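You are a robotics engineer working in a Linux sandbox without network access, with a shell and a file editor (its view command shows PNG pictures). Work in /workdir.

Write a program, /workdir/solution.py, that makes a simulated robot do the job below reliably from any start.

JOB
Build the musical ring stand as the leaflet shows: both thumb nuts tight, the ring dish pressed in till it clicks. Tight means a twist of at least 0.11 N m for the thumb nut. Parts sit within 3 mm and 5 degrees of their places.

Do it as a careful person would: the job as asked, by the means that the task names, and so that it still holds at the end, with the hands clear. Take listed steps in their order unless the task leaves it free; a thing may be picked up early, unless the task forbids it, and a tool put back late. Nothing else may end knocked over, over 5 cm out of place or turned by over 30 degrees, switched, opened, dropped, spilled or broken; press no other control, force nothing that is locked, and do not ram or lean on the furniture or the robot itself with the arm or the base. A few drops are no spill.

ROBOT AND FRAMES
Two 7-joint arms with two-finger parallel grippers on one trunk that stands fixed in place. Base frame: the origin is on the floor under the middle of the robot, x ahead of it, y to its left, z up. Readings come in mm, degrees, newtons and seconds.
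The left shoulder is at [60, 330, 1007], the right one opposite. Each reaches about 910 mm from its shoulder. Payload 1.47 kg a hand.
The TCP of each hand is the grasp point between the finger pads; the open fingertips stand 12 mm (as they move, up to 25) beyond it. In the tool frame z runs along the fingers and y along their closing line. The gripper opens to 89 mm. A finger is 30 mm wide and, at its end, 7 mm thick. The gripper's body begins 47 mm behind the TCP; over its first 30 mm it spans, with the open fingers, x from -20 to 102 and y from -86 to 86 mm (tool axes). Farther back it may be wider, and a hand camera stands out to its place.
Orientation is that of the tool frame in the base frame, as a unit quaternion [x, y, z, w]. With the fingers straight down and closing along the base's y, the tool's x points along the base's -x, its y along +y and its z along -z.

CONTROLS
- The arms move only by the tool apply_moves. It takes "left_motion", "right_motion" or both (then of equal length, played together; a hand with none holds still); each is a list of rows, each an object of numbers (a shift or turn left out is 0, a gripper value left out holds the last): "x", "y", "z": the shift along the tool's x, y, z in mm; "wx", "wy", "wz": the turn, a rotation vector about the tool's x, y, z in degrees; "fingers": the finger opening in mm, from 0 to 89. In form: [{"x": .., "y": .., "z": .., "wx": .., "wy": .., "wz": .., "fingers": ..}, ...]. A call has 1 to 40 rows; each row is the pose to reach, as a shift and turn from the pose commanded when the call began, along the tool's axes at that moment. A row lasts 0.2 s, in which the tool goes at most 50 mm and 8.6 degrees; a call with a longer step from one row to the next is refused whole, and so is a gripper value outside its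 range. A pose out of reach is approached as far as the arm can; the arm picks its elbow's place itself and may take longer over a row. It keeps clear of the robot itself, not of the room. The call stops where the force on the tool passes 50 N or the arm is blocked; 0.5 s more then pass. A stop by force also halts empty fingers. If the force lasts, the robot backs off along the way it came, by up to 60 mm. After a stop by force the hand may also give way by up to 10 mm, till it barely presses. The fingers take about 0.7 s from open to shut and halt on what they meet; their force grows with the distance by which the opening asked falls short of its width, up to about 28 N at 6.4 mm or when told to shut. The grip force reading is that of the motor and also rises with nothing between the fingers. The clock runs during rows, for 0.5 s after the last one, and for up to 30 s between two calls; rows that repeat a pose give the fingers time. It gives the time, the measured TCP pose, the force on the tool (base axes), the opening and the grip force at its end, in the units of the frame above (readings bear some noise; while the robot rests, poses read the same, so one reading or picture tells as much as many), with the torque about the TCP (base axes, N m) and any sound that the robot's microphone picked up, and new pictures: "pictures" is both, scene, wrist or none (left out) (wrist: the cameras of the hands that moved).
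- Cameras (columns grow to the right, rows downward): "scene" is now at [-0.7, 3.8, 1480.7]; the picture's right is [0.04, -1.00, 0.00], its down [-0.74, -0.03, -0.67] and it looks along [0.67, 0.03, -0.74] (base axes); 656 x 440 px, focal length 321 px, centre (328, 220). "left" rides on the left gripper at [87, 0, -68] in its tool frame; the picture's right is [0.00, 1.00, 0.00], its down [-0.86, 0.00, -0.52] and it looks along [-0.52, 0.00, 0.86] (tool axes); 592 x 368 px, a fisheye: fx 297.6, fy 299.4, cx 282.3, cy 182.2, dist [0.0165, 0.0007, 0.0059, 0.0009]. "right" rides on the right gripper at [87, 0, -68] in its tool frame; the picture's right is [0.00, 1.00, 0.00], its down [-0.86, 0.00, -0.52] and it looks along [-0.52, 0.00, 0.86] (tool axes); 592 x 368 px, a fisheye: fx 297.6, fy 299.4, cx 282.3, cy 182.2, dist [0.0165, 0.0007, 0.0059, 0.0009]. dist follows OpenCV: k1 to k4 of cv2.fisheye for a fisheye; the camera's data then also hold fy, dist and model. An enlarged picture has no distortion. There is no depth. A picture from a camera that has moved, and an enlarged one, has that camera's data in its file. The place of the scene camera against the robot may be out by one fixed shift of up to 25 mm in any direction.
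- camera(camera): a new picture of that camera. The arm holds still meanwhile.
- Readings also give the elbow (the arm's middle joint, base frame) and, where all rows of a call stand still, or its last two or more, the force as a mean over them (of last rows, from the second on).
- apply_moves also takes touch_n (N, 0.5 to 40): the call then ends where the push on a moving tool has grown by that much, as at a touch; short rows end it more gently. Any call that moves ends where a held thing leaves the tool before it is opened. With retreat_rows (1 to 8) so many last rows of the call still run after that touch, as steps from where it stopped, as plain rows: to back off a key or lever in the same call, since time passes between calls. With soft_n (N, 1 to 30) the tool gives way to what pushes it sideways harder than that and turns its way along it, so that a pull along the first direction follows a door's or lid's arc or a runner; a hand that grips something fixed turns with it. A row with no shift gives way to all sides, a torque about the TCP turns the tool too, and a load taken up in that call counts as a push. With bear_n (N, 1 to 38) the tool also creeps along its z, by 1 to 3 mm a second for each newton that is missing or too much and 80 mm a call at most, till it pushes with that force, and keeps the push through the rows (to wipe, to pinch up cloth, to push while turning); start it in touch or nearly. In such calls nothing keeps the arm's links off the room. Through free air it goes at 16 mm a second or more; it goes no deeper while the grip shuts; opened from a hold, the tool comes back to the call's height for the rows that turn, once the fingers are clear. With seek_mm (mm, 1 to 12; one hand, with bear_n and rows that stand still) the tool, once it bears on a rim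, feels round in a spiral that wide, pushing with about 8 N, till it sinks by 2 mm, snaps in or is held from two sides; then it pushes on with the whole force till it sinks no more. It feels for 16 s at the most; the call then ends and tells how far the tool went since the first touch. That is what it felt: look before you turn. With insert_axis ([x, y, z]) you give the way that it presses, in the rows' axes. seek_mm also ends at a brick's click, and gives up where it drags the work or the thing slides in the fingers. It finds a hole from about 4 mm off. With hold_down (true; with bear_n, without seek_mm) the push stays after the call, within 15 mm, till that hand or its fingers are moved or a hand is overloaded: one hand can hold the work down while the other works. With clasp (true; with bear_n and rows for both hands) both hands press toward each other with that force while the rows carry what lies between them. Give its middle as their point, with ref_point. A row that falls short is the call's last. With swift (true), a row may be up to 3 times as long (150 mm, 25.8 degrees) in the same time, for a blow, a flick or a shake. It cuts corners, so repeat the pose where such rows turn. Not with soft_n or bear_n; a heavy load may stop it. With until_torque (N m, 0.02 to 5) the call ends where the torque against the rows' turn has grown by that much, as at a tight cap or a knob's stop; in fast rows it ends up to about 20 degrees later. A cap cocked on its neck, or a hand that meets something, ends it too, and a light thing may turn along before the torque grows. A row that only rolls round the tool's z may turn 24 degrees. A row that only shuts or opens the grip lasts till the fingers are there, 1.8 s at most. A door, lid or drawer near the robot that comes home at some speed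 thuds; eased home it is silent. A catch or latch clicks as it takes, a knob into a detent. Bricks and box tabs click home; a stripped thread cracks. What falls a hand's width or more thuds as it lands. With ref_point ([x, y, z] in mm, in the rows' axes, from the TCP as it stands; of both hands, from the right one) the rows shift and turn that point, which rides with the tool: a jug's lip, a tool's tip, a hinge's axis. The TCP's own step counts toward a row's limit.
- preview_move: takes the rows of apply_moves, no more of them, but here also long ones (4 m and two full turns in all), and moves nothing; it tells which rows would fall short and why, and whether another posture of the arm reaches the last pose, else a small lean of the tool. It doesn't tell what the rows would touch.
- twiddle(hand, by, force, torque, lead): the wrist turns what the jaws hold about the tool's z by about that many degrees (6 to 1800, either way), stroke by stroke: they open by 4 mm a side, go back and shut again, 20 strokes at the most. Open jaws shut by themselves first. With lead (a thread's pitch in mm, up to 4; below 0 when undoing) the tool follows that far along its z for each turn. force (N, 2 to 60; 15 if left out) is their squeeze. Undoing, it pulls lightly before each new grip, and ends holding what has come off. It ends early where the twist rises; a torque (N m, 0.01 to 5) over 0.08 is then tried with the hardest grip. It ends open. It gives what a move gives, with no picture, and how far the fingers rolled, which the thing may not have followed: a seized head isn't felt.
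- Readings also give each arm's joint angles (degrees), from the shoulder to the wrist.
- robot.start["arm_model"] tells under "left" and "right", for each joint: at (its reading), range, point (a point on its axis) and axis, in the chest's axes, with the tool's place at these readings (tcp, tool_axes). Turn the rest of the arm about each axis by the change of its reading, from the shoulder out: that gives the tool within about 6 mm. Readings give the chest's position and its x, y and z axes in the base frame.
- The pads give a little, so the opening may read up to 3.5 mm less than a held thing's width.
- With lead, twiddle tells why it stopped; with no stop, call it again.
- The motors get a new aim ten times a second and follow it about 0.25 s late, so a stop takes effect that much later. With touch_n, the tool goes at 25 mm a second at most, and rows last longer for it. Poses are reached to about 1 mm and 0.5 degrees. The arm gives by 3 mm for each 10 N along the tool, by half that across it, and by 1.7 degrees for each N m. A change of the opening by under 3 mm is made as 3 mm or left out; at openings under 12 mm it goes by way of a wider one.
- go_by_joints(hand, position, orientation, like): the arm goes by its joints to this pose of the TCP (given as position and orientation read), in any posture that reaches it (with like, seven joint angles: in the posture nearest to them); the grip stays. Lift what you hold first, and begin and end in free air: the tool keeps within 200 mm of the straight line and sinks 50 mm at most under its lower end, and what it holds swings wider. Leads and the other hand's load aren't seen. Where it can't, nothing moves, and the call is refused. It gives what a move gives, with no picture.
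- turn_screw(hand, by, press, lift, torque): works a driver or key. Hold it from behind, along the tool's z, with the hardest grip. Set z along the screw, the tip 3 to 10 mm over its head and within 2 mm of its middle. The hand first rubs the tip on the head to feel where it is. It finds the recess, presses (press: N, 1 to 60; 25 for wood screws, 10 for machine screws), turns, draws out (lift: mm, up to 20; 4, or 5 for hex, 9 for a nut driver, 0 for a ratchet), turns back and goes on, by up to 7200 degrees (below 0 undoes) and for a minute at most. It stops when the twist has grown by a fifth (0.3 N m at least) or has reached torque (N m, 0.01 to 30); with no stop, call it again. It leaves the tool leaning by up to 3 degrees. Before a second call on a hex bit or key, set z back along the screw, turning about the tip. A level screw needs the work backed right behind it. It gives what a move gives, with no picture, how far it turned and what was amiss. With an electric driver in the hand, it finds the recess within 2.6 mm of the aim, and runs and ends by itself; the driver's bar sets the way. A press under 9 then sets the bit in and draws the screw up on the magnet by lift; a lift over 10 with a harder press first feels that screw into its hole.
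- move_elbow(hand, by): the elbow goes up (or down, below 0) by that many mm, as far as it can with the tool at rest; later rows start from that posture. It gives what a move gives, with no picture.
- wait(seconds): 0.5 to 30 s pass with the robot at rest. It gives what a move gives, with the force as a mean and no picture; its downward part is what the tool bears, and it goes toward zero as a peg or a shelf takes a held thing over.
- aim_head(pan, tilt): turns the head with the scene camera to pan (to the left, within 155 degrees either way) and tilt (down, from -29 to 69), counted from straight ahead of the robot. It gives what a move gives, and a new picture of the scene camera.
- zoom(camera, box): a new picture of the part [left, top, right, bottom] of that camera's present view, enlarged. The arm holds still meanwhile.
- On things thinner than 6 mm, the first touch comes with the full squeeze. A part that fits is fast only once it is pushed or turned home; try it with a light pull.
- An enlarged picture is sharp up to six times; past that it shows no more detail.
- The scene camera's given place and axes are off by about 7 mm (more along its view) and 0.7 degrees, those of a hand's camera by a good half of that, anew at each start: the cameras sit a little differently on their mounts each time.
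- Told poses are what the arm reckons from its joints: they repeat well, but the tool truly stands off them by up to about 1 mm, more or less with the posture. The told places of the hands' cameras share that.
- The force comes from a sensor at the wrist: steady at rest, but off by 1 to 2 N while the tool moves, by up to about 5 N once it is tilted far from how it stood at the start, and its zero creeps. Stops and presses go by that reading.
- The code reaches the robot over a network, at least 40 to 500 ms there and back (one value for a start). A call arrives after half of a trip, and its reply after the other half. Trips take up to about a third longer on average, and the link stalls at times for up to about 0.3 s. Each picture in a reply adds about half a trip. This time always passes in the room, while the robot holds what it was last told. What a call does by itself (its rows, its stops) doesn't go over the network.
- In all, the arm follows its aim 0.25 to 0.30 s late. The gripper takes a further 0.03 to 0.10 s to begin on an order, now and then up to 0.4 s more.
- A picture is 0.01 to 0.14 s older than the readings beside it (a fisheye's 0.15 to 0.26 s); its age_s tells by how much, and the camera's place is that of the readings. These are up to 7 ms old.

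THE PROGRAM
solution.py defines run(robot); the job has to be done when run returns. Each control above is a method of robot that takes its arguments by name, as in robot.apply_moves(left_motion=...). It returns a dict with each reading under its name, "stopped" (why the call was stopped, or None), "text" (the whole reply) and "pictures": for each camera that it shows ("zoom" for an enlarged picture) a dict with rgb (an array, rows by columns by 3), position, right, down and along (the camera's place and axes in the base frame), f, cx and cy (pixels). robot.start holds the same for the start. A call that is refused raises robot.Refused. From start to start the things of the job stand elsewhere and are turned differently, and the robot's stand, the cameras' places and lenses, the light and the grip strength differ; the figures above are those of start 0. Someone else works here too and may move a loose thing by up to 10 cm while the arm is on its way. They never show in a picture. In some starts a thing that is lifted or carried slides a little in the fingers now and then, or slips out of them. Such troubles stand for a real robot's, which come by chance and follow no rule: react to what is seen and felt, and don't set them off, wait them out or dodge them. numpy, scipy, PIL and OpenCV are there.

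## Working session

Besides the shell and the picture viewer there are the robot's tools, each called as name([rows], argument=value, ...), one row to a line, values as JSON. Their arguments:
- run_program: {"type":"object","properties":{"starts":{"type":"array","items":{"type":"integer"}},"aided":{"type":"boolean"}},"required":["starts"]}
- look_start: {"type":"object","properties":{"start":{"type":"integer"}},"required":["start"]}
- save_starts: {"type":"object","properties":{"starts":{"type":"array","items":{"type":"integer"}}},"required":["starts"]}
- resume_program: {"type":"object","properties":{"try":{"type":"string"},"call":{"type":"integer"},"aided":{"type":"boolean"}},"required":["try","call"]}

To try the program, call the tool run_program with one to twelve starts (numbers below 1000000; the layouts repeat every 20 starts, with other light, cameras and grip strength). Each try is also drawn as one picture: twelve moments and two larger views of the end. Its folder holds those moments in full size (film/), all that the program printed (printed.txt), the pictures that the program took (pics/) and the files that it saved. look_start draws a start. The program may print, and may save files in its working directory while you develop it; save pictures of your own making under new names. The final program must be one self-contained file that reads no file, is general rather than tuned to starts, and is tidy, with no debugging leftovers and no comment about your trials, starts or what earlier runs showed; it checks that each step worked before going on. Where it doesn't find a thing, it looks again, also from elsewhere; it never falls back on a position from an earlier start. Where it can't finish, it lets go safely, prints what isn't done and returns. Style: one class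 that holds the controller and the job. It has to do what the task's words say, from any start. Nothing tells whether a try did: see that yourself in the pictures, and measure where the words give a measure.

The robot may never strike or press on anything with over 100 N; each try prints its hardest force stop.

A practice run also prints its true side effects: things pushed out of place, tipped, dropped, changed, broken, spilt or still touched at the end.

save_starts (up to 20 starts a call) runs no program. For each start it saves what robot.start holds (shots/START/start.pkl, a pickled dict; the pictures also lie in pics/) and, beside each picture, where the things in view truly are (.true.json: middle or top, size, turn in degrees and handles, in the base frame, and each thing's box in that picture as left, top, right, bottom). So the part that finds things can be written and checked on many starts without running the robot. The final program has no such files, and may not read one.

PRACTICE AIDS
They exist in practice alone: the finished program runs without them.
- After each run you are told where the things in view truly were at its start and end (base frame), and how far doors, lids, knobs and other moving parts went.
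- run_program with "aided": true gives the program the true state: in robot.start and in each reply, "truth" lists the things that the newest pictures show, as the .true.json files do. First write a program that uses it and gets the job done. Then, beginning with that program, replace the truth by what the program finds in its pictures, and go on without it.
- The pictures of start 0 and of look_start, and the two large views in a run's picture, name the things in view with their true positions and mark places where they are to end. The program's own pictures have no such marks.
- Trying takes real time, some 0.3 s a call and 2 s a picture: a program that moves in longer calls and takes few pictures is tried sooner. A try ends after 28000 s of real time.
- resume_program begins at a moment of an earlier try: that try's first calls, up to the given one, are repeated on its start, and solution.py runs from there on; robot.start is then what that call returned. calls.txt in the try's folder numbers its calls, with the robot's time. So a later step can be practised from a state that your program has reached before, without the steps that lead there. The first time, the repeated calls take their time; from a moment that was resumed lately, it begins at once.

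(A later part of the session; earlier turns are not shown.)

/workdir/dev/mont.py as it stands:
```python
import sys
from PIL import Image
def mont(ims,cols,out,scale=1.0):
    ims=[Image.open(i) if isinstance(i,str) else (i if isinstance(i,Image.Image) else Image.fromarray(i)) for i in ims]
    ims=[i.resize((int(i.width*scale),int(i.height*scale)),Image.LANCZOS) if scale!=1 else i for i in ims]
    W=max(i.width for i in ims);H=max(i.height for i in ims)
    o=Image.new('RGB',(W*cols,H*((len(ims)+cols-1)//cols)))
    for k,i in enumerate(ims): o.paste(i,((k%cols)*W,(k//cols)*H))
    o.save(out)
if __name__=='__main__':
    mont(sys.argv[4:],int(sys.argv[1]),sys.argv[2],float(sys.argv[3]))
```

```bash
cd /workdir; cat dev/p4_arm.py
```

```text
HANDS = {"left": 1, "right": -1}
DOWN = np.diag([-1.0, 1.0, -1.0])
MOUNT = frame((86.6, 0, -67.8), turn(Y, -31.1) @ turn(Z, 90))


def downward(yaw, tilt=0.0):
    """A tool that points down, tilted toward its camera's side; at yaw 0 the camera is on the -x side."""
    return turn(Z, yaw) @ DOWN @ turn(Y, tilt)


def other_hand(hand):
    return "left" if hand == "right" else "right"


def camera_over(x, y, height, tilt):
    """The pose of a tilted tool that has its camera at a height over a point of the table."""
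    rotation = downward(180, tilt)
    return frame((x, y, TABLE + height) - rotation @ MOUNT[:3, 3], rotation)


def camera_on(spot, distance, rotation):
    """The pose of a tool, turned as given, whose camera looks straight at a spot from a distance."""
    return frame(spot - rotation @ apply(MOUNT, distance * Z), rotation)


def fingertip(opening):
    """How far the fingertips stand beyond the TCP."""
    return np.sqrt(54.5 ** 2 - (opening / 2 - 9.1) ** 2) - 29.37


def finger_plate(half, inner, outer, tip, radius):
    """A plate of a finger, with rounded corners at its tip."""
    corner = [(half - radius + radius * np.cos(a), tip - radius + radius * np.sin(a)) for a in np.radians(range(0, 91, 18))]
    return np.array([(side * x, y, z) for x, z in corner + [(half, tip - 45)] for side in (-1, 1) for y in (inner, outer)])


@functools.lru_cache(None)
def fingers_shape(opening):
    """The ends of the fingers as the hand's camera sees them."""
    tip, solids = fingertip(opening), []
    for side in (-1, 1):
        face, seam, back = side * (opening / 2 + np.array([0, 2.06, 7.03]))
        solids += [finger_plate(14.64, face, seam, tip - 1.48, 2.8), finger_plate(15.78, seam, back, tip, 3.94)]
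    shape = build_shape([(solid + (1, 0, 0), GREY) for solid in solids], spacing=0.7)
    edges = shape["edges"]
    return {**shape, "edges": edges[edges[:, 2] > tip - np.where(np.abs(edges[:, 1]) < opening / 2 + 2.5, 35, 12)]}


@functools.lru_cache(None)
def hand_shape(opening, whole=True):
    """The room that the hand (or only what its camera sees of it) takes up, with points all over it."""
    tip, gap, solids = fingertip(opening), opening / 2, []
    for side in (-1, 1):
        solids += [finger_plate(15.8, side * gap, side * (gap + 7.1), tip, 3.9),
                   np.vstack([box(-16, 16, side * gap, side * (gap + 7.1), tip - 12, tip - 11),
                              box(-16, 16, side * gap, side * (gap + 16), tip - 60, tip - 22)])]
    fingers = build_shape([(solid, GREY) for solid in solids], spacing=4)
    solids = [np.vstack([box(-9, 9, side * gap, side * (gap + 17), tip - 42, tip - 41),
                         box(-9, 9, side * gap, side * (gap + 48), tip - 77, tip - 70), box(-9, 9, 0, side * 51, -82, -80)])
              for side in (-1, 1)]
    solids += [np.vstack([box(-21, 21, -50, 50, -48, -47), box(-37, 37, -45, 45, -152, -151)])]
    if whole:
        solids += [box(-55, -30, -16, 16, -116, -80), box(68, 108, -14, 14, -98, -63), lathe((53, -295), (53, -152), sides=12),
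                   np.vstack([box(70, 85, -6, 6, -98, -85), box(30, 36, -6, 6, -130, -112)])]
    body = build_shape([(solid, GREY) for solid in solids], spacing=6)
    return {**joined([(fingers, np.eye(4)), (body, np.eye(4))]),
            "fine": np.vstack([fingers[key][:, :3] for key in ("edges", "faces", "corners")]),
            "coarse": np.vstack([body[key][:, :3] for key in ("edges", "faces", "corners")])}


def forward(arm, joints):
    """The tool's pose for rows of joint angles, with a point on each joint's axis, and the axes."""
    pose, points, axes = np.tile(np.eye(4), (len(joints), 1, 1)), [], []
    for angles, at, point, axis in zip(joints.T, arm["at"], arm["point"], arm["axis"]):
        points.append(pose[:, :3, :3] @ point + pose[:, :3, 3])
        axes.append(pose[:, :3, :3] @ axis)
        step = np.tile(np.eye(4), (len(joints), 1, 1))
        step[:, :3, :3] = Rotation.from_rotvec(np.outer(angles - at, axis), degrees=True).as_matrix()
        step[:, :3, 3] = point - step[:, :3, :3] @ point
        pose = pose @ step
    return pose @ arm["tool"], np.stack(points, axis=1), np.stack(axes, axis=1)


def solve(arm, poses, seeds=None):
    """Joint angles with the elbow up for each pose, and how strained they are (infinite if out of reach)."""
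    if seeds is None:
        seeds = np.tile([0, 10, 0, 100, 0, 70, 0.0], (len(poses), 1))
        seeds[:, 0] = np.degrees(np.arctan2(*(poses[:, :2, 3] - arm["point"][0][:2]).T[::-1])) * arm["axis"][0][2]
    joints = np.array(seeds, float)
    for count in range(32):
        now, points, axes = forward(arm, joints)
        shift = (poses[:, :3, 3] - now[:, :3, 3]) / 300
        swing = np.cross(now[:, :3, 2], poses[:, :3, 2])
        error = np.c_[shift, swing]
        spins = axes - (axes @ now[:, :3, 2:3]) * now[:, None, :3, 2]
        slopes = np.concatenate([np.cross(axes, now[:, None, :3, 3] - points) / 300, spins], axis=2)
        ease = np.radians(joints) * (0, 0, -0.4, 0, 0, 0, 0) * (count < 24)
        wanted = error - (ease[:, None] @ slopes)[:, 0]
        step = ease + (slopes @ np.linalg.solve(slopes.transpose(0, 2, 1) @ slopes + 1e-3 * np.eye(6), wanted[..., None]))[..., 0]
        joints += np.degrees(step * np.minimum(1, 0.4 / np.abs(step).max(axis=1, initial=1e-9))[:, None])
    roll = np.arctan2(*((poses[:, :3, 0] * now[:, :3, k]).sum(axis=1) for k in (1, 0)))
    joints[:, 6] += np.degrees(roll) * (arm["axis"][6] @ arm["tool"][:3, 2])
    joints = (joints + 180) % 360 - 180
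    room = np.minimum(joints - arm["range"][:, 0], arm["range"][:, 1] - joints)
    strain = (np.maximum(0, 1 - room / (60, 30, 60, 60, 80, 40, 60)) ** 2).sum(axis=1)
    return joints, np.where((norm(error, axis=1) < 0.004) & (room.min(axis=1) > 10), strain, np.inf)


def raised(poses, height):
    return frame((0, 0, height)) @ poses


def backed(poses, distance):
    return poses @ frame((0, 0, -distance))


def hovering(poses):
    """Where the tool waits, with the part in its camera's view, before it goes to a grasp."""
    return raised(backed(poses, 45), 55)


def pinch(point, yaw, tilt, width, depth, offset, cost, final=True):
    """A grasp in a part's frame: the pads take the point at a depth from their tips, and off their middle."""
    pose = frame(point, downward(yaw, tilt)) @ frame((-offset, 0, depth - fingertip(width)))
    return {"pose": pose, "width": width, "contact": frame(point, pose[:3, :3]), "cost": cost, "final": final, "dive": 0}


def from_above(x, floor, yaws, tilts, width, cost=0.0, final=True):
    """Grasps of an upright part, in which the fingers reach down to the floor height."""
    grasps = []
    for yaw, tilt in itertools.product(yaws, tilts):
        grasp = pinch((x, 0, floor + 5), yaw, tilt, width, 5, -8 * np.sign(tilt), cost + abs(tilt) / 25, final)
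        lowest = apply(grasp["pose"], finger_plate(15.8, 0, 1, fingertip(width), 3.9))[:, 2].min()
        grasps.append({**grasp, "pose": raised(grasp["pose"], floor - lowest)})
    return grasps


def carried_over(base, grasps, **changes):
    """Grasps that are given in a base frame, in the part's frame."""
    return [{**grasp, "pose": base @ grasp["pose"], "contact": base @ grasp["contact"], **changes} for grasp in grasps]


def from_aside(height, tilts, width, depth, offsets, cost=0.0, final=True):
    """Grasps of a part that lies on its side, across its axis."""
    return [pinch((0, 0, height), yaw, tilt, width, depth, offset, cost + abs(offset) / 30, final)
            for yaw in (0, 180) for size in tilts for tilt in (size, -size) for offset in offsets]


def for_shifting(kind, yaws, offsets):
    """Grasps straight down on a part that lies in its first way of resting, good only for putting it elsewhere."""
    rest, grasps = KINDS[kind]["rests"][0][0], []
    for yaw, offset in itertools.product(yaws, offsets):
        across = downward(yaw)[:, 1]
        spread = apply(rest, KINDS[kind]["corners"]) @ across
        middle = across * (spread.max() + spread.min()) / 2 + (0, 0, TABLE + 7)
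        grasps.append(pinch(middle, yaw, 0, np.ptp(spread), 5, offset, 3.0 + abs(offset) / 10, False))
    return carried_over(inv(rest), grasps)


def either_way(*sizes):
    return sorted({sign * size for size in sizes for sign in (1, -1)})


def pane_grasps(length):
    """Grasps of a pane by its faces and, for when it lies flat, by two of its edges."""
    grasps = from_above(0, 36, SIDES, either_way(0, 15, 30, 45, 60, 75), 4)
    for x in either_way(length / 10, length / 4):
        grasps += from_above(x, 36, SIDES, either_way(0, 20, 45, 60), 4, 1.0)
    tilts = either_way(0, 15, 30, 45)
    edges = [grasp for x in either_way(0, length / 4) for grasp in from_above(x, 0, SIDES, tilts, 54, 1 + abs(x) / 20)]
    if length + GAPE < 89:
        for y in either_way(0, 12):
            edges += carried_over(flat(0, y, 0), from_above(0, 0, (90, 270), tilts, length, 1 + abs(y) / 20))
    for tip in (90, -90):
        grasps += carried_over(frame((0, 0, 27), turn(X, tip)), edges, final=False, dive=2.2)
    return grasps


def pillar_grasps():
    """Grasps of a pillar from its top and, for when it lies, from its side."""
    grasps = from_above(0, 40, (0, 90, 180, 270), either_way(0, 15, 30), 17)
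    for height in (50, 35):
        grasps += carried_over(frame((0, 0, height), turn(Y, -90)), from_above(0, -6.5, SIDES, either_way(0, 15, 30, 45), 17, 1.0))
    return grasps


def dish_grasps():
    """Grasps of the cone that keep the fingers just off the dish, and grasps of the spindle to shift it by."""
    grasps = from_above(0, 80.5, SIDES, either_way(0, 15, 30, 45), 15.8)
    for yaw, tilt in itertools.product(SIDES, either_way(60, 75, 90)):
        grasp = pinch((0, 0, 90), yaw, tilt, 15.8, 6, 0, abs(abs(tilt) - 75) / 60)
        lowest = apply(grasp["pose"], finger_plate(15.8, 0, 1, fingertip(15.8), 3.9))[:, 2].min()
        grasps.append({**grasp, "pose": raised(grasp["pose"], 80.5 - lowest)})
    return grasps + from_aside(48, (90, 110, 130, 150), 5, 7, (0,), 1.0, False)


GAPE = 11
SIDES, ROUND = (0, 180), range(0, 360, 30)
GRASPS = {
    "plinth": from_above(0, PLINTH_TOP + 2.5, (90, 270), (0, 10, -10, 20, -20, 30), 79)
    + [grasp for x in STUDS for grasp in from_above(x, PLINTH_TOP + 2, range(0, 360, 15), (15, 30, 45), 5, 2.0)],
    "movement": from_above(0, 1.6, SIDES, (0, 10, -10, 20, -20, 30, 40), 42)
    + carried_over(flat(0, 6, 0), from_above(0, 5.2, (90, 270), either_way(0, 15, 30, 45), 46.5, 2.0, False)),
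    "nut": from_above(0, 19.5, ROUND, (0,), 21.1) + from_aside(21.5, range(20, 81, 10), 21.1, 7, (-8, -4, 0, 4, 8), 0, False)
    + from_aside(4, (150, 165, 180), 14, 5, (-5, 0, 5), 1.0, False) + for_shifting("nut", ROUND, (-11, 0, 11)),
    "pillar": pillar_grasps(),
    "long pane": pane_grasps(105),
    "short pane": pane_grasps(75),
    "cover": from_above(0, 10, np.arange(0, 360, 22.5), (0, 15, 30, 45, -15), 27.6),
    "dish": dish_grasps(),
}


def pane_pinches(length):
    return ([((x, 0, z), Y, 4) for x in either_way(0, length / 2 - 6) for z in (6, 27, 48)]
            + [((x, 0, 27), Z, 54) for x in either_way(length / 2 - 10)])


PINCHES = {
    "plinth": [((x, y, 12), Z, 18) for x, y in ((0, 50), (0, -50), (65, 0), (-65, 0))],
    "movement": [((x, 0, 4), Y, 42) for x in either_way(0, 15)] + [((x, 0, 3), Y, 19.4) for x in either_way(34)]
    + [((0, y, z), X, 47) for y in either_way(15) for z in (4, 8)] + [((x, 0, 2), Z, 4) for x in either_way(32)],
    "nut": [((0, 0, z), axis, width) for z, width in ((5, 14), (21.5, 21.1)) for axis in (X, Y)] + [((0, 0, 13.5), Z, 27)],
    "pillar": [((0, 0, z), axis, 17) for z in (15, 26, 38, 50, 60) for axis in (X, Y)] + [((0, 0, 38.5), Z, 77)],
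    "long pane": pane_pinches(105),
    "short pane": pane_pinches(75),
    "cover": [((0, 0, 17), turn(Z, yaw) @ Y, 27.6) for yaw in range(0, 180, 30)]
    + [((x, y, 4), Z, 8) for x, y in ((0, 46), (0, -46), (61, 0), (-61, 0))],
    "dish": [((0, 0, z), Y, 5) for z in (20, 35, 50, 62)] + [((0, 0, 90), Y, 15.8), ((0, 0, 76.5), Y, 55)]
    + [((x, y, 75.5), Z, 5.5) for x, y, _ in ring(21, 0, sides=6)],
}


def makeshift_grasps(kind):
    """Grasps from every side on each line (point, direction, width) along which a part can be pinched."""
    grasps, middle = [], KINDS[kind]["corners"].mean(axis=0)
    for point, axis, width in PINCHES[kind]:
        base = frame(point, Rotation.align_vectors([axis], [Y])[0].as_matrix())
        grasps += carried_over(base, [pinch((0, 0, 0), yaw, tilt, width, depth, offset,
                                            norm(point - middle) / 15 + abs(offset) / 8 + 6 / depth, False)
                                      for yaw in SIDES for tilt in np.arange(0, 360, 7.5)
                                      for depth, offset in ((7, 0), (3, 0), (5, 10), (5, -10))])
    return grasps


def encloses(grasp, points):
    """Whether the hand, open or shut, keeps off the part whose surface the points cover."""
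    local = apply(inv(grasp["pose"]), points)
    return not any((local @ planes[:, :3].T + planes[:, 3] < -0.8).all(axis=1).any() for gape in (1, GAPE)
                   for planes, _, _ in hand_shape(min(89, round(grasp["width"]) + gape))["hulls"])
```

```bash
cd /workdir; cat dev/p2_parts.py; cat dev/mc.py; cat dev/sv.py; cat dev/sim.py; cat dev/x3.py
```

```text
TABLE = 740.0
PLINTH_TOP = 21.0
EAR = 4.0
TENON = 10.0
PILLAR_BODY = 55.0
STUDS = (-37.0, 37.0)
CORNERS = [(x, y) for x in (-58.0, 58.0) for y in (-43.0, 43.0)]


def plinth_shape():
    studs = [(lathe((2.5, PLINTH_TOP), (2.5, 34), x=x, sides=12), GREY) for x in STUDS]
    return build_shape([(box(-75, 75, -60, 60, 3, PLINTH_TOP), RED), (box(-50, 50, -35, 35, 0, 3), CLEAR)] + studs,
                       [(square(5.5, PLINTH_TOP, x, y), Z) for x, y in CORNERS])


def movement_shape():
    drum = lathe((5.55, -9.6), (5.55, 22.1))[:, [2, 0, 1]] + (0, 14.6, 13.8)
    return build_shape([(box(-46, 46, -9.7, 9.7, 0, EAR), GREY), (box(-23.5, 23.5, -21, 21, 0, 7.4), GREY),
                        (box(-20, 21.5, -20.6, -8.6, 7.4, 16.1), GREY), (lathe((5.8, 7.4), (5.8, 18.3)), BRASS),
                        (lathe((6.45, 7.4), (6.45, 19), x=-16.6, y=13.5), GREY), (drum, BRASS)],
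                       [(ring(3.5, EAR, x, sides=16), Z) for x in STUDS] + [(ring(4.6, 18.3), Z)]
                       + [(ring(2.65, 17.6, x, -14.6, 12), Z) for x in (-10, 13)], spacing=1.5)


def nut_shape():
    return build_shape([(lathe((7, 0), (7, 16)), BRASS), (lathe((10.4, 16), (10.4, 27)), BRASS)],
                       [(ring(4.15, 27), Z), (ring(4.15, 0), -Z)], spacing=1.0)


def pillar_shape():
    top = TENON + PILLAR_BODY
    posts = [(np.vstack([square(2.93, TENON, x, y), square(2.93, top - 3, x, y), square(1.78, top, x, y)]), BRASS)
             for x in (-5.57, 5.57) for y in (-5.57, 5.57)]
    return build_shape(posts + [(box(-4.5, 4.5, -4.5, 4.5, TENON, top), BRASS),
                                (np.vstack([square(3, 0), square(5, 2), square(5, TENON)]), BRASS),
                                (lathe((3, top), (3, 75), (0.95, 77), sides=12), BRASS)], spacing=1.5)


def pane_shape(length):
    half, bar = length / 2, 5.5
    return build_shape([(box(-half, bar - half, -2, 2, 0, 54), BRASS), (box(half - bar, half, -2, 2, 0, 54), BRASS),
                        (box(bar - half, half - bar, -2, 2, 54 - bar, 54), BRASS),
                        (box(bar - half, half - bar, -2, 2, 0, bar), BRASS),
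                        (box(bar - half, half - bar, -1.9, 1.9, bar, 54 - bar), CLEAR)])


def cover_shape():
    return build_shape([(box(-73, 73, -58, 58, 0, 8), RED), (lathe((13.8, 8), (13.8, 22)), BRASS)],
                       [(ring(4.2, 8, x, y, 12), Z) for x, y in CORNERS] + [(ring(5.5, 22, sides=16), Z)])


def dish_shape():
    return build_shape([(lathe((1, 0), (2.5, 2.5), (2.5, 71), sides=12), CLEAR),
                        (lathe((10, 71), (27, 74), (27.5, 76), sides=36), WHITE),
                        (lathe((27.5, 76), (27.5, 78.3), sides=36), BRASS),
                        (lathe((7.7, 78.3), (7.9, 94.7), (3.2, 118), (1.8, 120)), WHITE)], spacing=1.5)


def block_shape(length, width, height):
    return build_shape([(box(-length / 2, length / 2, -width / 2, width / 2, 0, height), WOOD)], spacing=3)


def describe(shape, colour, middle, size, rests, twins):
    """A kind of part: its shape, the colour to look for, where that lies and how wide.

    Each way of resting is a rotation vector with the range of yaws that look different. The twins are the
    turns about its middle that leave the part looking the same.
    """
    poses, middle = [], np.array(middle, float)
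    for tip, yaws in rests:
        pose = twist(np.r_[0, 0, 0, tip]) @ frame(-middle)
        pose[2, 3] += TABLE - apply(pose, shape["corners"])[:, 2].min()
        poses.append((pose, yaws))
    return {**shape, "colour": colour, "middle": middle, "size": size, "rests": poses, "sketches": {},
            "twins": np.array([frame(middle) @ twist(np.r_[0, 0, 0, twin]) @ frame(-middle) for twin in twins])}


def spins(step):
    return np.outer(range(0, 360, step), Z)


LEVEL = [(0 * Y, 180)]
PANE_RESTS = [(tip, 360) for tip in (90 * X, -90 * X, 0 * Y, 90 * Y, -90 * Y)]
PANE_TWINS = [0 * Z, 180 * Z, 180 * X, 180 * Y]
KINDS = {
    "plinth": describe(plinth_shape(), RED, (0, 0, 21), 120, LEVEL, spins(180)),
    "cover": describe(cover_shape(), RED, (0, 0, 8), 120, LEVEL, spins(180)),
    "pane holder": describe(block_shape(220, 105, 18), WOOD, (0, 0, 18), 200, LEVEL, spins(360)),
    "pillar holder": describe(block_shape(270, 60, 34), WOOD, (0, 0, 34), 240, LEVEL, spins(360)),
    "movement": describe(movement_shape(), BRASS, (4, 9, 17), 36, [(0 * Y, 360)], spins(360)),
    "nut": describe(nut_shape(), BRASS, (0, 0, 13.5), 22, [(77.5 * Y, 360), (0 * Y, 0), (180 * Y, 0)], spins(2)),
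    "dish": describe(dish_shape(), WHITE, (0, 0, 77), 90, [(121 * Y, 360), (72 * Y, 360)], spins(2)),
    "pillar": describe(pillar_shape(), BRASS, (0, 0, 38), 40, [(90 * Y, 360), (0 * Y, 90)], spins(90)),
    "long pane": describe(pane_shape(105), BRASS, (0, 0, 27), 90, PANE_RESTS, PANE_TWINS),
    "short pane": describe(pane_shape(75), BRASS, (0, 0, 27), 75, PANE_RESTS, PANE_TWINS),
}
RACKS = {
    "pane holder": {"long pane 1": flat(-45, 22, 7), "long pane 2": flat(-45, -22, 7),
                    "short pane 1": flat(82.4, 0, 7, 90), "short pane 2": flat(42.3, 0, 7, 90)},
    "pillar holder": {f"pillar {k + 1}": flat(-110.5 + 46 * k, 0, 24) for k in range(4)},
}
LOOSE = ["plinth", "cover", "pane holder", "pillar holder", "movement", "nut 1", "nut 2", "dish"]


def kind_of(name):
    return name.rstrip(" 1234")


def model(name):
    return KINDS[kind_of(name)]
"""planning monte carlo: python3 mc.py seed count kinds..."""
import sys; sys.path.insert(0,'/workdir/dev')
from off import *
class Sim(Dev):
    def log(s,*a): pass
    def take(s,name,hand,grasp):
        o=s.loose.pop(name); s.held={"name":name,"hand":hand,"width":grasp["width"],"pose":inv(grasp['pose']),"contact":grasp["contact"],"origin":o,"grasp":grasp}
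        s.aim[hand]=o@grasp['pose']; s.steps.append(name[:3]+hand[0]); return True
    def set_down(s,pose,outcome=None):
        s.loose[s.held['name']]=pose if outcome is None else outcome; s.held=None
    def park(s,h): raise StopIteration
    def drag(s,name):
        w=s.way_to_drag(name)
        if w: s.loose[name]=w[2]@s.loose[name]; s.steps.append('drag%d'%norm(w[2][:2,3]))
        return bool(w)
def state(k,name):
    f=f'/workdir/dev/lay/{k}p.pkl'
    if not os.path.exists(f):
        b=Sim.load(Fake(''),f'/workdir/dev/lay/{k}.pkl'); b.steps=[]; b.place_plinth(); b.save('x'+str(k)); os.replace(glob.glob(f's*_x{k}.pkl')[0],f)
    b=Sim.load(Fake(''),f); b.steps=[]
    for n in ORDER[:ORDER.index(name)]:
        seat=b.open_seats(n)[0]; b.seated[n]=raised(seat,-THREAD*('nut' in n)); b.loose.pop(n,None)
    return b
RUNS=sorted(f.split('/')[-1][:-4] for f in glob.glob('/workdir/dev/lay/*[0-9].pkl'))
def attempt(b,name):
    try: b.put_in(name)
    except StopIteration: return True
    except RuntimeError as e: return False
if __name__=='__main__':
    rng=np.random.default_rng(int(sys.argv[1]))
    for name in sys.argv[3:]:
        res=[]
        for i in range(int(sys.argv[2])):
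            run=RUNS[rng.integers(len(RUNS))]; b=state(run,name); k=model(name); o=apply(b.loose[name],k['middle'])
            for _ in range(200):
                ri=rng.integers(2 if 'pane' in name else len(k['rests'])); u=rng.random()*(rng.random()<0.7)
                p=o+(b.loose['plinth'][:3,3]-o)*u+rng.normal(size=3)*40
                P=flat(p[0],p[1],0,rng.uniform(0,360))@k['rests'][ri][0]
                if headroom(widened(b.height_map(name),3),P[None],surface(k))[0]>-0.5 and (p[:2]>b.table_corner+15).all(): break
            b.loose[name]=P; t0=time.time(); ok=attempt(b,name); res.append(ok)
            if not ok or 'pane' in name or 'drag' in str(b.steps): _print=__builtins__.print; _print('  FAIL'*(not ok),name,run[-11:],'rest',ri,p[:2].round(),round(heading(P)),' '.join(b.steps),round(time.time()-t0),flush=True)
        __builtins__.print(name,sum(res),'/',len(res),flush=True)
"""first surveys offline: python3 sv.py run..."""
import sys; sys.path.insert(0,'/workdir/dev')
from off import *
import full
cv2.setNumThreads(1)
def centre(name): c=model(name)['corners']; return (c.max(0)+c.min(0))/2
def truth(run):
    k=int(R(run).split('start')[1])%20; T={}
    for f in glob.glob(f'/workdir/shots/{k}/pics/*.true.json'):
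        for t in json.load(open(f))['things']: T[(t['name'],tuple(t['centre']))]=t
    return list(T.values())
def zooms(run): return [int(l.split()[0]) for l in open(R(run)+'/calls.txt') if l.split()[-1]=='zoom']
def first(run):
    n=int(re.search(r'\[(\d+) \d+s\]\s+(survey|detect|hunt)',open(R(run)+'/log.txt').read()).group(1))
    ns=[z for z in zooms(run) if z<=n][-4:]; vs=[]
    for k in ns: b,v=view(run,k); vs.append(v)
    b.loose={}; b.seated={}; b.held=None; b.lost=set(); b.last_seen={}; b.mapped=False; b.table_corner=np.array([330.,-600.]); b.surroundings[:]=TABLE
    return b,vs
if __name__=='__main__':
  for run in sys.argv[1:]:
    b,vs=first(run); sure={}; d0=b.detect; t0=time.time()
    def det(name,views): ok=d0(name,views); sure[name]=LAST['rec'][1][0]; return ok
    _v=full.verify; rack=[]
    def ver(k,p,v,sp):
        r=_v(k,p,v,sp)
        if sp==(1, 1, 0.5, 0, 0, 1): rack.append(round(r[0]*10))
        return r
    full.verify=ver; b.detect=det; b.take_stock(vs); T=truth(run); out=[]
    for name in LOOSE:
        e=min(norm(apply(b.loose[name],centre(name))-t['centre']) for t in T+[dict(name=name,centre=0)] if kind_of(name) in t['name']) if name in b.loose else -1
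        out.append(f"{name[:3]} {sure[name]:.2f}/{e:.0f}"+('^' if 'nut' in name and name in b.loose and abs(b.loose[name][2,2])>.5 else ''))
    P(run[-12:],' '.join(out),b.missing(),b.table_corner,*rack,f'{time.time()-t0:.0f}s',flush=True)
    full.verify=_v
    if not b.missing(): b.map_surroundings(vs)
    del b.detect; b.save('x'); os.makedirs('/workdir/dev/lay',exist_ok=True); os.replace(f's{b.n:04d}_x.pkl',f"/workdir/dev/lay/{int(R(run).split('start')[1])%20}.pkl")
    b.n=int(R(run).split('start')[1])+1000*int(R(run).split('/')[-1][1:3]); b.draw('survey',vs,list(b.parts().items())); np.save(f'sur{b.n}.npy',b.height_map().astype(np.float16))
"""whole plan per layout"""
import sys; sys.path.insert(0,'/workdir/dev')
from mc import *
sys.path.insert(0,'/tmp')
for k in sys.argv[1:]:
    b=Sim.load(Fake(''),f'/workdir/dev/lay/{k}.pkl'); b.steps=[]; t0=time.time(); p0=b.loose['plinth'].copy()
    try: b.place_plinth()
    except RuntimeError as e: b.steps.append(str(e))
    p=b.loose['plinth']; b.steps.append('|')
    for n in ORDER:
        if not attempt(b,n): b.steps.append('FAIL'+n)
        seat=b.open_seats(n)[0]; b.seated[n]=raised(seat,-THREAD*('nut' in n)); b.loose.pop(n,None); b.held=None
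    h=b.height_map('plinth',*b.seated); d=CELL*ndimage.distance_transform_edt(h<=TABLE)[cells(apply(p,surface(model('plinth'))))].min()
    P(k,p0[:2,3].round(),p[:2,3].round(),'reach',round(b.reach_to(p)),'edge',round(apply(p,model('plinth')['corners'])[:,0].min()-b.table_corner[0]),'gap',round(d),' '.join(b.steps).replace('pilr pilr pilr pilr','').replace('lonl lonl shol shol',''),f'{time.time()-t0:.0f}s',flush=True)
ATTEMPTS = 5
class Dropper(Dev):
    def travel(s, hand, goal, fingers=None):
        if s.holds(hand) and s.held['name'] not in s.dropped and s.rng.random() < 0.8:
            held = s.held; s.dropped.add(held['name'])
            way = s.way_to(hand, goal, round(s.state[hand + '_opening'])); way = [way[0], *way, way[-1], goal]
            k = s.rng.integers(1, len(way) - 1)
            s.follow(hand, way[:k]); s.held = None
            s.follow(hand, way[k:k + 3], fingers=min(89, held['width'] + 16)); s.held = held
            s.lose(held['name'], f'was dropped on purpose at {k}/{len(way)}')
        super().travel(hand, goal, fingers)
def run(robot):
    b = Dropper(robot); b.dropped = {'plinth'}; b.rng = np.random.default_rng(int(abs(robot.start['right_position'][1]) * 10))
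    try: b.get_ready(); b.persist(b.place_plinth); b.save('plinth')
    except RuntimeError: return print('FAILED plinth')
    for n in ORDER:
        try: b.persist(b.build_in, n)
        except RuntimeError:
            print('FAILED', n)
            if 'pane' not in n: break
            PARTS.remove(n)
    b.stand_clear(); print('END')
```

```bash
cd /workdir; ls runs/030_start113/*.pkl | head -30; ls dev/lay; cat dev/off.py; cat dev/tail.py; grep -n zoom runs/030_start113/calls.txt | head -20; head -20 runs/030_start113/log.txt
```

```text
runs/030_start113/h0036.pkl
runs/030_start113/h0430.pkl
runs/030_start113/s0036_survey.pkl
runs/030_start113/s0096_movement.pkl
runs/030_start113/s0215_nut1.pkl
runs/030_start113/s0358_nut2.pkl
runs/030_start113/s0381_pillar1.pkl
runs/030_start113/s0404_pillar2.pkl
runs/030_start113/s0453_pillar3.pkl
runs/030_start113/s0478_pillar4.pkl
runs/030_start113/s0502_longpane1.pkl
runs/030_start113/s0525_longpane2.pkl
runs/030_start113/s0546_shortpane1.pkl
runs/030_start113/s0567_precover.pkl
runs/030_start113/s0567_shortpane2.pkl
runs/030_start113/s0588_cover.pkl
runs/030_start113/s0588_predish.pkl
runs/030_start113/s0651_dish.pkl
runs/030_start113/snaps.pkl
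0.pkl
1.pkl
10.pkl
11.pkl
11p.pkl
12.pkl
13.pkl
13p.pkl
14.pkl
15.pkl
17.pkl
17p.pkl
18.pkl
2.pkl
2p.pkl
3.pkl
4.pkl
5.pkl
6.pkl
6p.pkl
7.pkl
7p.pkl
8.pkl
9.pkl
"""offline replay of vision: b=load(run,n) ; v=view(b,run,n)"""
from full import *
import json,glob,copy,re,builtins
P=builtins.print
from PIL import Image
from mont import mont
def pic(run,n):
    run=R(run); calls=[int(l.split()[0]) for l in open(run+'/calls.txt') if l.split()[-1]=='zoom']
    pics=sorted(glob.glob(run+'/pics/*_zoom.png'),key=lambda f:int(f.split('/')[-1].split('_')[0]))
    return pics[calls.index(n)-len(calls)]
class Fake:
    Refused=KeyError
    def __init__(s,run): s.run=run; s.queue=[]
    def zoom(s,camera,box):
        f=pic(s.run,s.queue.pop(0)); p=json.load(open(f[:-3]+'json')); p['rgb']=np.array(Image.open(f).convert('RGB'))
        return {'pictures':{'zoom':p}}
@functools.lru_cache(4)
def snaps(run):
    out={}
    with open(run+'/snaps.pkl','rb') as f:
        while True:
            try: n,h,d=pickle.load(f); out[n]=(h,d)
            except EOFError: return out
def R(run): return run if '/' in run else glob.glob(f'/workdir/runs/{run}*')[0]
def load(run,n,queue=()):
    run=R(run); saves=sorted(glob.glob(run+'/s0*.pkl')) or sorted(glob.glob('/workdir/runs/029_start101/s0*.pkl')); early=[f for f in saves if int(f.split('/')[-1][1:5])<=n] or saves[:1]
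    b=Dev.load(Fake(run),early[-1]); b.offline=True
    if os.path.exists(run+'/snaps.pkl'):
        d=copy.deepcopy(snaps(run)[n][1]); st=d.pop('state'); b.__dict__.update(d); b.state.update(st)
    b.robot.queue=list(queue) or [n]; b.n=n-1
    os.makedirs('/tmp/off',exist_ok=True); os.chdir('/tmp/off')
    return b
def view(run,n):
    b=load(run,n); h=snaps(R(run))[n][0]
    return b,b.picture(h,ring(10,TABLE,600,0),0)


# ---- development only ----
import pickle, os, time, traceback, sys
np.set_printoptions(precision=2, suppress=True, linewidth=170)
_fit, _locate = fit, locate
LAST = {}
_print = print
def print(*a, **k):
    e = sys.exc_info()[1]
    if e is not None and type(e) is not RuntimeError:
        with open('log.txt', 'a') as f: f.write(traceback.format_exc())
        a += (type(e).__name__,)
    with open('log.txt', 'a') as f: _print(*a, **k, file=f)
    if not k and 'on purpose' not in str(a): _print(f"[{LAST.get('n')}]", *[str(x).replace('Trouble: the ', '')[:150] for x in a])
def fit(shape, pose, views, spread, reach=4.0, axes=None):
    out = _fit(shape, pose, views, spread, reach, axes)
    LAST['fit'] = (shape, out[0], views, out[1], pose)
    return out
def locate(shape, pose, views, spread, axes):
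    out = _locate(shape, pose, views, spread, axes)
    LAST['fit'] = (shape, out[0], views, out[1], pose)
    return out
_recognise = recognise
def recognise(kind, views, *a):
    out = _recognise(kind, views, *a); LAST['rec'] = (views, out)
    return out
def things(t):
    if isinstance(t, dict): return [t] if 'centre' in t and 'name' in t else [x for v in t.values() for x in things(v)]
    return [x for v in t for x in things(v)] if isinstance(t, (list, tuple)) else []
class Dev(RingStandBuilder):
    n = 0; pics = 0; verbose = True
    def log(s, *a):
        with open('log.txt', 'a') as f: _print(f"[{s.n} {s.state['t']:.0f}s]", *a, file=f)
    def call(s, control, **kw):
        r = super().call(control, **kw); s.n += 1; LAST['n'] = s.n
        if control == 'zoom':
            s.raw = r['pictures']['zoom']['rgb']
        elif r.get('stopped') or control in ('twiddle',) or r.get('heard') or 'bear_n' in kw:
            h = kw.get('hand') or ('left' if 'left_motion' in kw else 'right')
            extra = {k: (v[:70] if k == 'stopped' else v) for k, v in r.items() if not k.startswith(('left', 'right', 'chest', 'head', 'pictures', 'text', 'truth', 'stopped in')) and k != 't' and v is not None}
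            if ('changed by as much' in str(r.get('stopped')) or 'torque grew' in str(r.get('stopped'))) and len(extra) == 1: return r
            s.log(' ', control, h, str(extra)[:400], 'F', r.get(h + '_ft_force'), 'T', r.get(h + '_ft_torque'), 'w', r.get(h + '_opening'))
        return r
    def picture(s, *a):
        v = super().picture(*a); v['rgb'] = s.raw; v['n'] = s.n
        if not hasattr(s, 'offline'):
            d = {k: getattr(s, k) for k in ('aim', 'mounts', 'whites', 'loose', 'seated', 'held', 'table_corner', 'lost', 'fast', 'last_seen')}
            d['state'] = {k: x for k, x in s.state.items() if k.endswith(('opening', 'position', 'orientation', 'angles'))}
            with open('snaps.pkl', 'ab') as f: pickle.dump((s.n, a[0], d), f)
        return v
    def draw(s, tag, views, items):
        ims = []
        for v in views:
            im = np.ascontiguousarray(v['rgb'][:, :, ::-1])
            for name, pose in items:
                for u, w in visible_edges(s.looks_of(name), pose, s.screened(v, name))[1]:
                    cv2.circle(im, (int(u * 16), int(w * 16)), 10, (255, 255, 0), -1, cv2.LINE_AA, 4)
            ims.append(im)
        cv2.imwrite(f"o{s.n:04d}_{tag.replace(' ', '')}.jpg", np.hstack(ims), [cv2.IMWRITE_JPEG_QUALITY, 88])
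    def stereo(s, hand, name):
        r = super().stereo(hand, name); s.views = r[1]; s.pshare = LAST['fit'][3]; s.pdiff = untwist(inv(LAST['fit'][4]) @ LAST['fit'][1])
        return r
    def gauge_held(s, tool, views):
        before = s.held['pose']; name = s.held['name']; ok = super().gauge_held(tool, views)
        c = before @ s.held['contact']; mono = sys._getframe(1).f_code.co_name in ('set_down', 'stereo')
        s.log('  gauge', name, len(views), f"share {LAST['fit'][3]:.2f}", 'mono' if mono else f"plinth {s.pshare:.2f} {s.pdiff[[0, 1, 2, 5]]}", 'inhand', untwist(inv(c) @ s.held['pose'] @ s.held['contact']))
        s.draw('gauge' + name, views, ([] if mono else [('plinth', s.loose['plinth'])]) + [(name, tool @ s.held['pose'])])
        return ok
    def hunt(s, name, spot):
        t0 = time.process_time(); LAST.pop('rec', None); ok = super().hunt(name, spot)
        if 'rec' in LAST:
            views, (sure, pose) = LAST['rec']
            s.log('hunt', name, spot[:2].round(), ok, f'{sure:.2f}', apply(pose, model(name)['middle']).round(), pose[2, :3], 'seated' * (name in s.seated), f'{time.process_time() - t0:.0f}s')
            s.draw('hunt' + name, views, [(name, pose)])
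            tru = [(t['name'], t['centre'], t.get('size')) for t in things(s.state.get('truth')) if norm(np.array(t['centre'][:2]) - spot[:2]) < 170 and name.rstrip(' 1234').split()[-1] in t['name']]
            s.log('  truth', tru)
            pickle.dump(dict(name=name, spot=spot, calls=[v['n'] for v in views], pose=pose, sure=sure, truth=tru, surroundings=np.uint8(s.surroundings > TABLE)), open(f'h{s.n:04d}.pkl', 'wb'))
        return ok
    def detect(s, name, views):
        ok = super().detect(name, views)
        if not ok or s.seated: s.log('  detect', name, ok, round(LAST['rec'][1][0], 2), LAST['rec'][1][1][:3, 3])
        return ok
    def inspect(s, hand, name, *a):
        try: super().inspect(hand, name, *a)
        finally:
            s.log('  inspect', name, f"{LAST['fit'][3]:.2f}", untwist(inv(LAST['fit'][4]) @ LAST['fit'][1]))
            s.draw('inspect' + name, s.views, [('plinth', s.loose['plinth']), (name, LAST['fit'][1])])
    def refine(s, name, view):
        before = s.loose[name]; ok = super().refine(name, view); s.rshare = LAST['fit'][3]
        if name != 'plinth' or not ok or sys._getframe(2).f_code.co_name in ('take', 'set_down'):
            s.log('  look', name, ok, f'{s.rshare:.2f}', np.array(gap_between(before, s.loose[name])))
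            s.draw('look' + name, [view], [(name, s.loose[name])])
        return ok
    def route(s, name, *a, **k):
        t0 = time.time(); p = super().route(name, *a, **k)
        if p is None: s.log('route', name, None)
        else:
            tl = lambda P: np.array([*P[:3, 3], np.degrees(np.arctan2(P[1, 0], P[0, 0])), np.degrees(np.arcsin(np.clip(P[2, 0], -1, 1)))]).round()
            s.log('route', name, p[0], 'pick', tl(s.loose[name] @ p[1]['pose']), 'place', tl(p[2] @ p[1]['pose']), 'w', p[1]['width'], p[3], f'{time.time() - t0:.1f}s')
        return p
    def way_to_drag(s, name):
        t0 = time.process_time(); w = super().way_to_drag(name)
        s.log('drag', name, apply(s.loose[name], model(name)['middle']).round(), w and (w[0], w[1][:3, 3].round(), w[1][2, :3].round(2), w[2][:2, 3].round()), f'{time.process_time() - t0:.0f}s'); return w
    def build_in(s, name):
        super().build_in(name); s.save(name)
    def put_in(s, name):
        if name in ('cover', 'dish'): s.save('pre' + name)
        return super().put_in(name)
    def lower(s, hand, goal, force=4.0):
        d = super().lower(hand, goal, force); s.log('  lower', round(d, 1), s.state[hand + '_ft_force']); return d
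    def grip(s, hand, opening):
        super().grip(hand, opening)
        if opening == 0 and sys._getframe(1).f_code.co_name == 'take': s.log('  grip', s.state[hand + '_opening'], s.state[hand + '_finger_force'], s.state[hand + '_ft_force'], untwist(inv(sys._getframe(1).f_locals['tool']) @ s.tool(hand))[:3])
    def swing_to(s, hand, pose):
        if s.loose: s.log('  swing', hand, s.state[hand + '_joint angles'], pose[:3, 3], getattr(s, 'last_short', None))
        super().swing_to(hand, pose)
    def calibrate(s, hand):
        try: return super().calibrate(hand)
        finally: s.log('cal', hand, f"{LAST['fit'][3]:.2f}", untwist(inv(MOUNT) @ s.mounts[hand]))
    def regrip_nut(s, hand, name):
        r = super().regrip_nut(hand, name); print(f" z{s.seated[name][2, 3]:.1f}", end=''); return r
    def roll(s, hand, angle, *a, **k):
        r = super().roll(hand, angle, *a, **k)
        if angle == 2: print(f" T{s.state[hand + '_ft_torque'][2]:.2f}/F{s.state[hand + '_ft_force'][2]:.0f}", end='')
        return r
    def play(s, hand, steps, *a, **k):
        goal = s.aim[hand] @ twist(steps[-1]); ok = super().play(hand, steps, *a, **k)
        if not ok and not k: s.log('  short', hand, goal[:3, 3], s.tool(hand)[:3, 3], np.array(gap_between(goal, s.tool(hand))), s.state[hand + '_joint angles'], str(s.state['stopped'])[:150])
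        return ok
    def overview(s, *a):
        v = super().overview(*a); s.views = (getattr(s, 'views', []) + [v])[-4:]; LAST['survey'] = s.views; return v
    def survey(s, offset):
        t0 = time.process_time(); first = not s.loose; super().survey(offset)
        if first: s.save('survey')
        s.draw('survey', LAST['survey'], list(s.parts().items()))
        s.log('survey', f'{time.process_time() - t0:.0f}s', s.missing(), s.table_corner, {n: p[:2, 3].round().tolist() for n, p in s.loose.items() if n in LOOSE})
    KEEP = ('aim', 'lenses', 'mounts', 'whites', 'table_corner', 'surroundings', 'loose', 'seated', 'held', 'arms', 'n')
    def save(s, tag):
        d = {k: getattr(s, k) for k in s.__dict__ if k not in ('robot', 'views', 'raw', 'state', 'mishaps')}
        d['state'] = {k: v for k, v in s.state.items() if k != 'pictures'}
        pickle.dump(d, open(f"s{s.n:04d}_{tag.replace(' ', '')}.pkl", 'wb')); s.log('=== saved', tag)
    @classmethod
    def load(c, robot, path):
        s = c.__new__(c); s.__dict__.update(lost=set(), fast=set(), last_seen={}, mapped=True); s.__dict__.update(pickle.load(open(path, 'rb'))); s.robot = robot
        s.mishaps = (RuntimeError, ValueError, LookupError, robot.Refused); s.grasps = {kind: [dict(grasp) for grasp in grasps] for kind, grasps in GRASPS.items()}
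        return s
5:5 10.7 s zoom
7:7 12.8 s zoom
9:9 14.8 s zoom
12:12 18.1 s zoom
14:14 20.1 s zoom
16:16 22.1 s zoom
20:20 33.9 s zoom
22:22 37.7 s zoom
25:25 48.1 s zoom
27:27 51.9 s zoom
29:29 86.5 s zoom
32:32 95.6 s zoom
36:36 107.8 s zoom
38:38 132.8 s zoom
46:46 149.4 s zoom
53:53 159.5 s zoom
58:58 178.9 s zoom
65:65 193.0 s zoom
72:72 202.8 s zoom
76:76 215.9 s zoom
[9 14s] cal left 0.72 [-0.27  2.55 -2.78  0.14  0.23 -0.07]
[16 22s] cal right 0.80 [-0.81  1.18 -3.21  0.47  0.23 -0.06]
[36 108s] hunt pillar 1 [648. -41.] True 1.20 [648. -41. 802.] [-0.  0.  1.]  6s
[36 108s]   truth []
[36 108s] === saved survey
[36 108s] survey 38s [] [ 362. -316.] {'plinth': [676.0, 100.0], 'cover': [681.0, 387.0], 'pane holder': [500.0, 325.0], 'pillar holder': [637.0, -128.0], 'movement': [451.0, -165.0], 'nut 1': [514.0, -17.0], 'nut 2': [746.0, -17.0], 'dish': [817.0, -92.0]}
[36 108s] route nut 1 right pick [488. -15. 769. 176. -18.] place [ 718. -250.  771.   90.   60.] w 21.1 True 18.7s
[38 132s]   look nut 1 True 0.79 [1.   0.23]
[42 140s]   grip 21.2 28.2 [0.3, -0.4, 2.8] [-0.14  0.25  0.1 ]
[46 149s]   gauge nut 1 1 share 0.91 mono inhand [-4.58  0.18  5.81 -0.33 10.38 -0.94]
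[49 155s]   lower -3.7 [0.2, 0.0, -0.3]
[53 159s]   look nut 1 True 0.84 [5.49 0.  ]
[53 159s] route plinth left pick [676. 100. 779. -87.   0.] place [508.  54. 779. -12.   0.] w 79 True 0.5s
[58 179s]   look plinth True 0.82 [1.22 0.02]
[62 186s]   grip 78.4 27.6 [-0.5, 0.5, 0.0] [ 0.87 -0.53 -0.17]
[65 193s]   gauge plinth 1 share 0.85 mono inhand [-0.3   0.02 -0.43  0.06  0.34  0.14]
[68 198s]   lower -0.3 [0.0, 0.2, -2.1]
[72 202s]   look plinth True 0.93 [1.04 0.25]
[72 202s] route movement right pick [ 451. -165.  766.  -21.    0.] place [ 509.   54.  786. -103.    0.] w 42 True 0.5s
[76 216s]   look movement True 0.79 [0.42 0.15]
```

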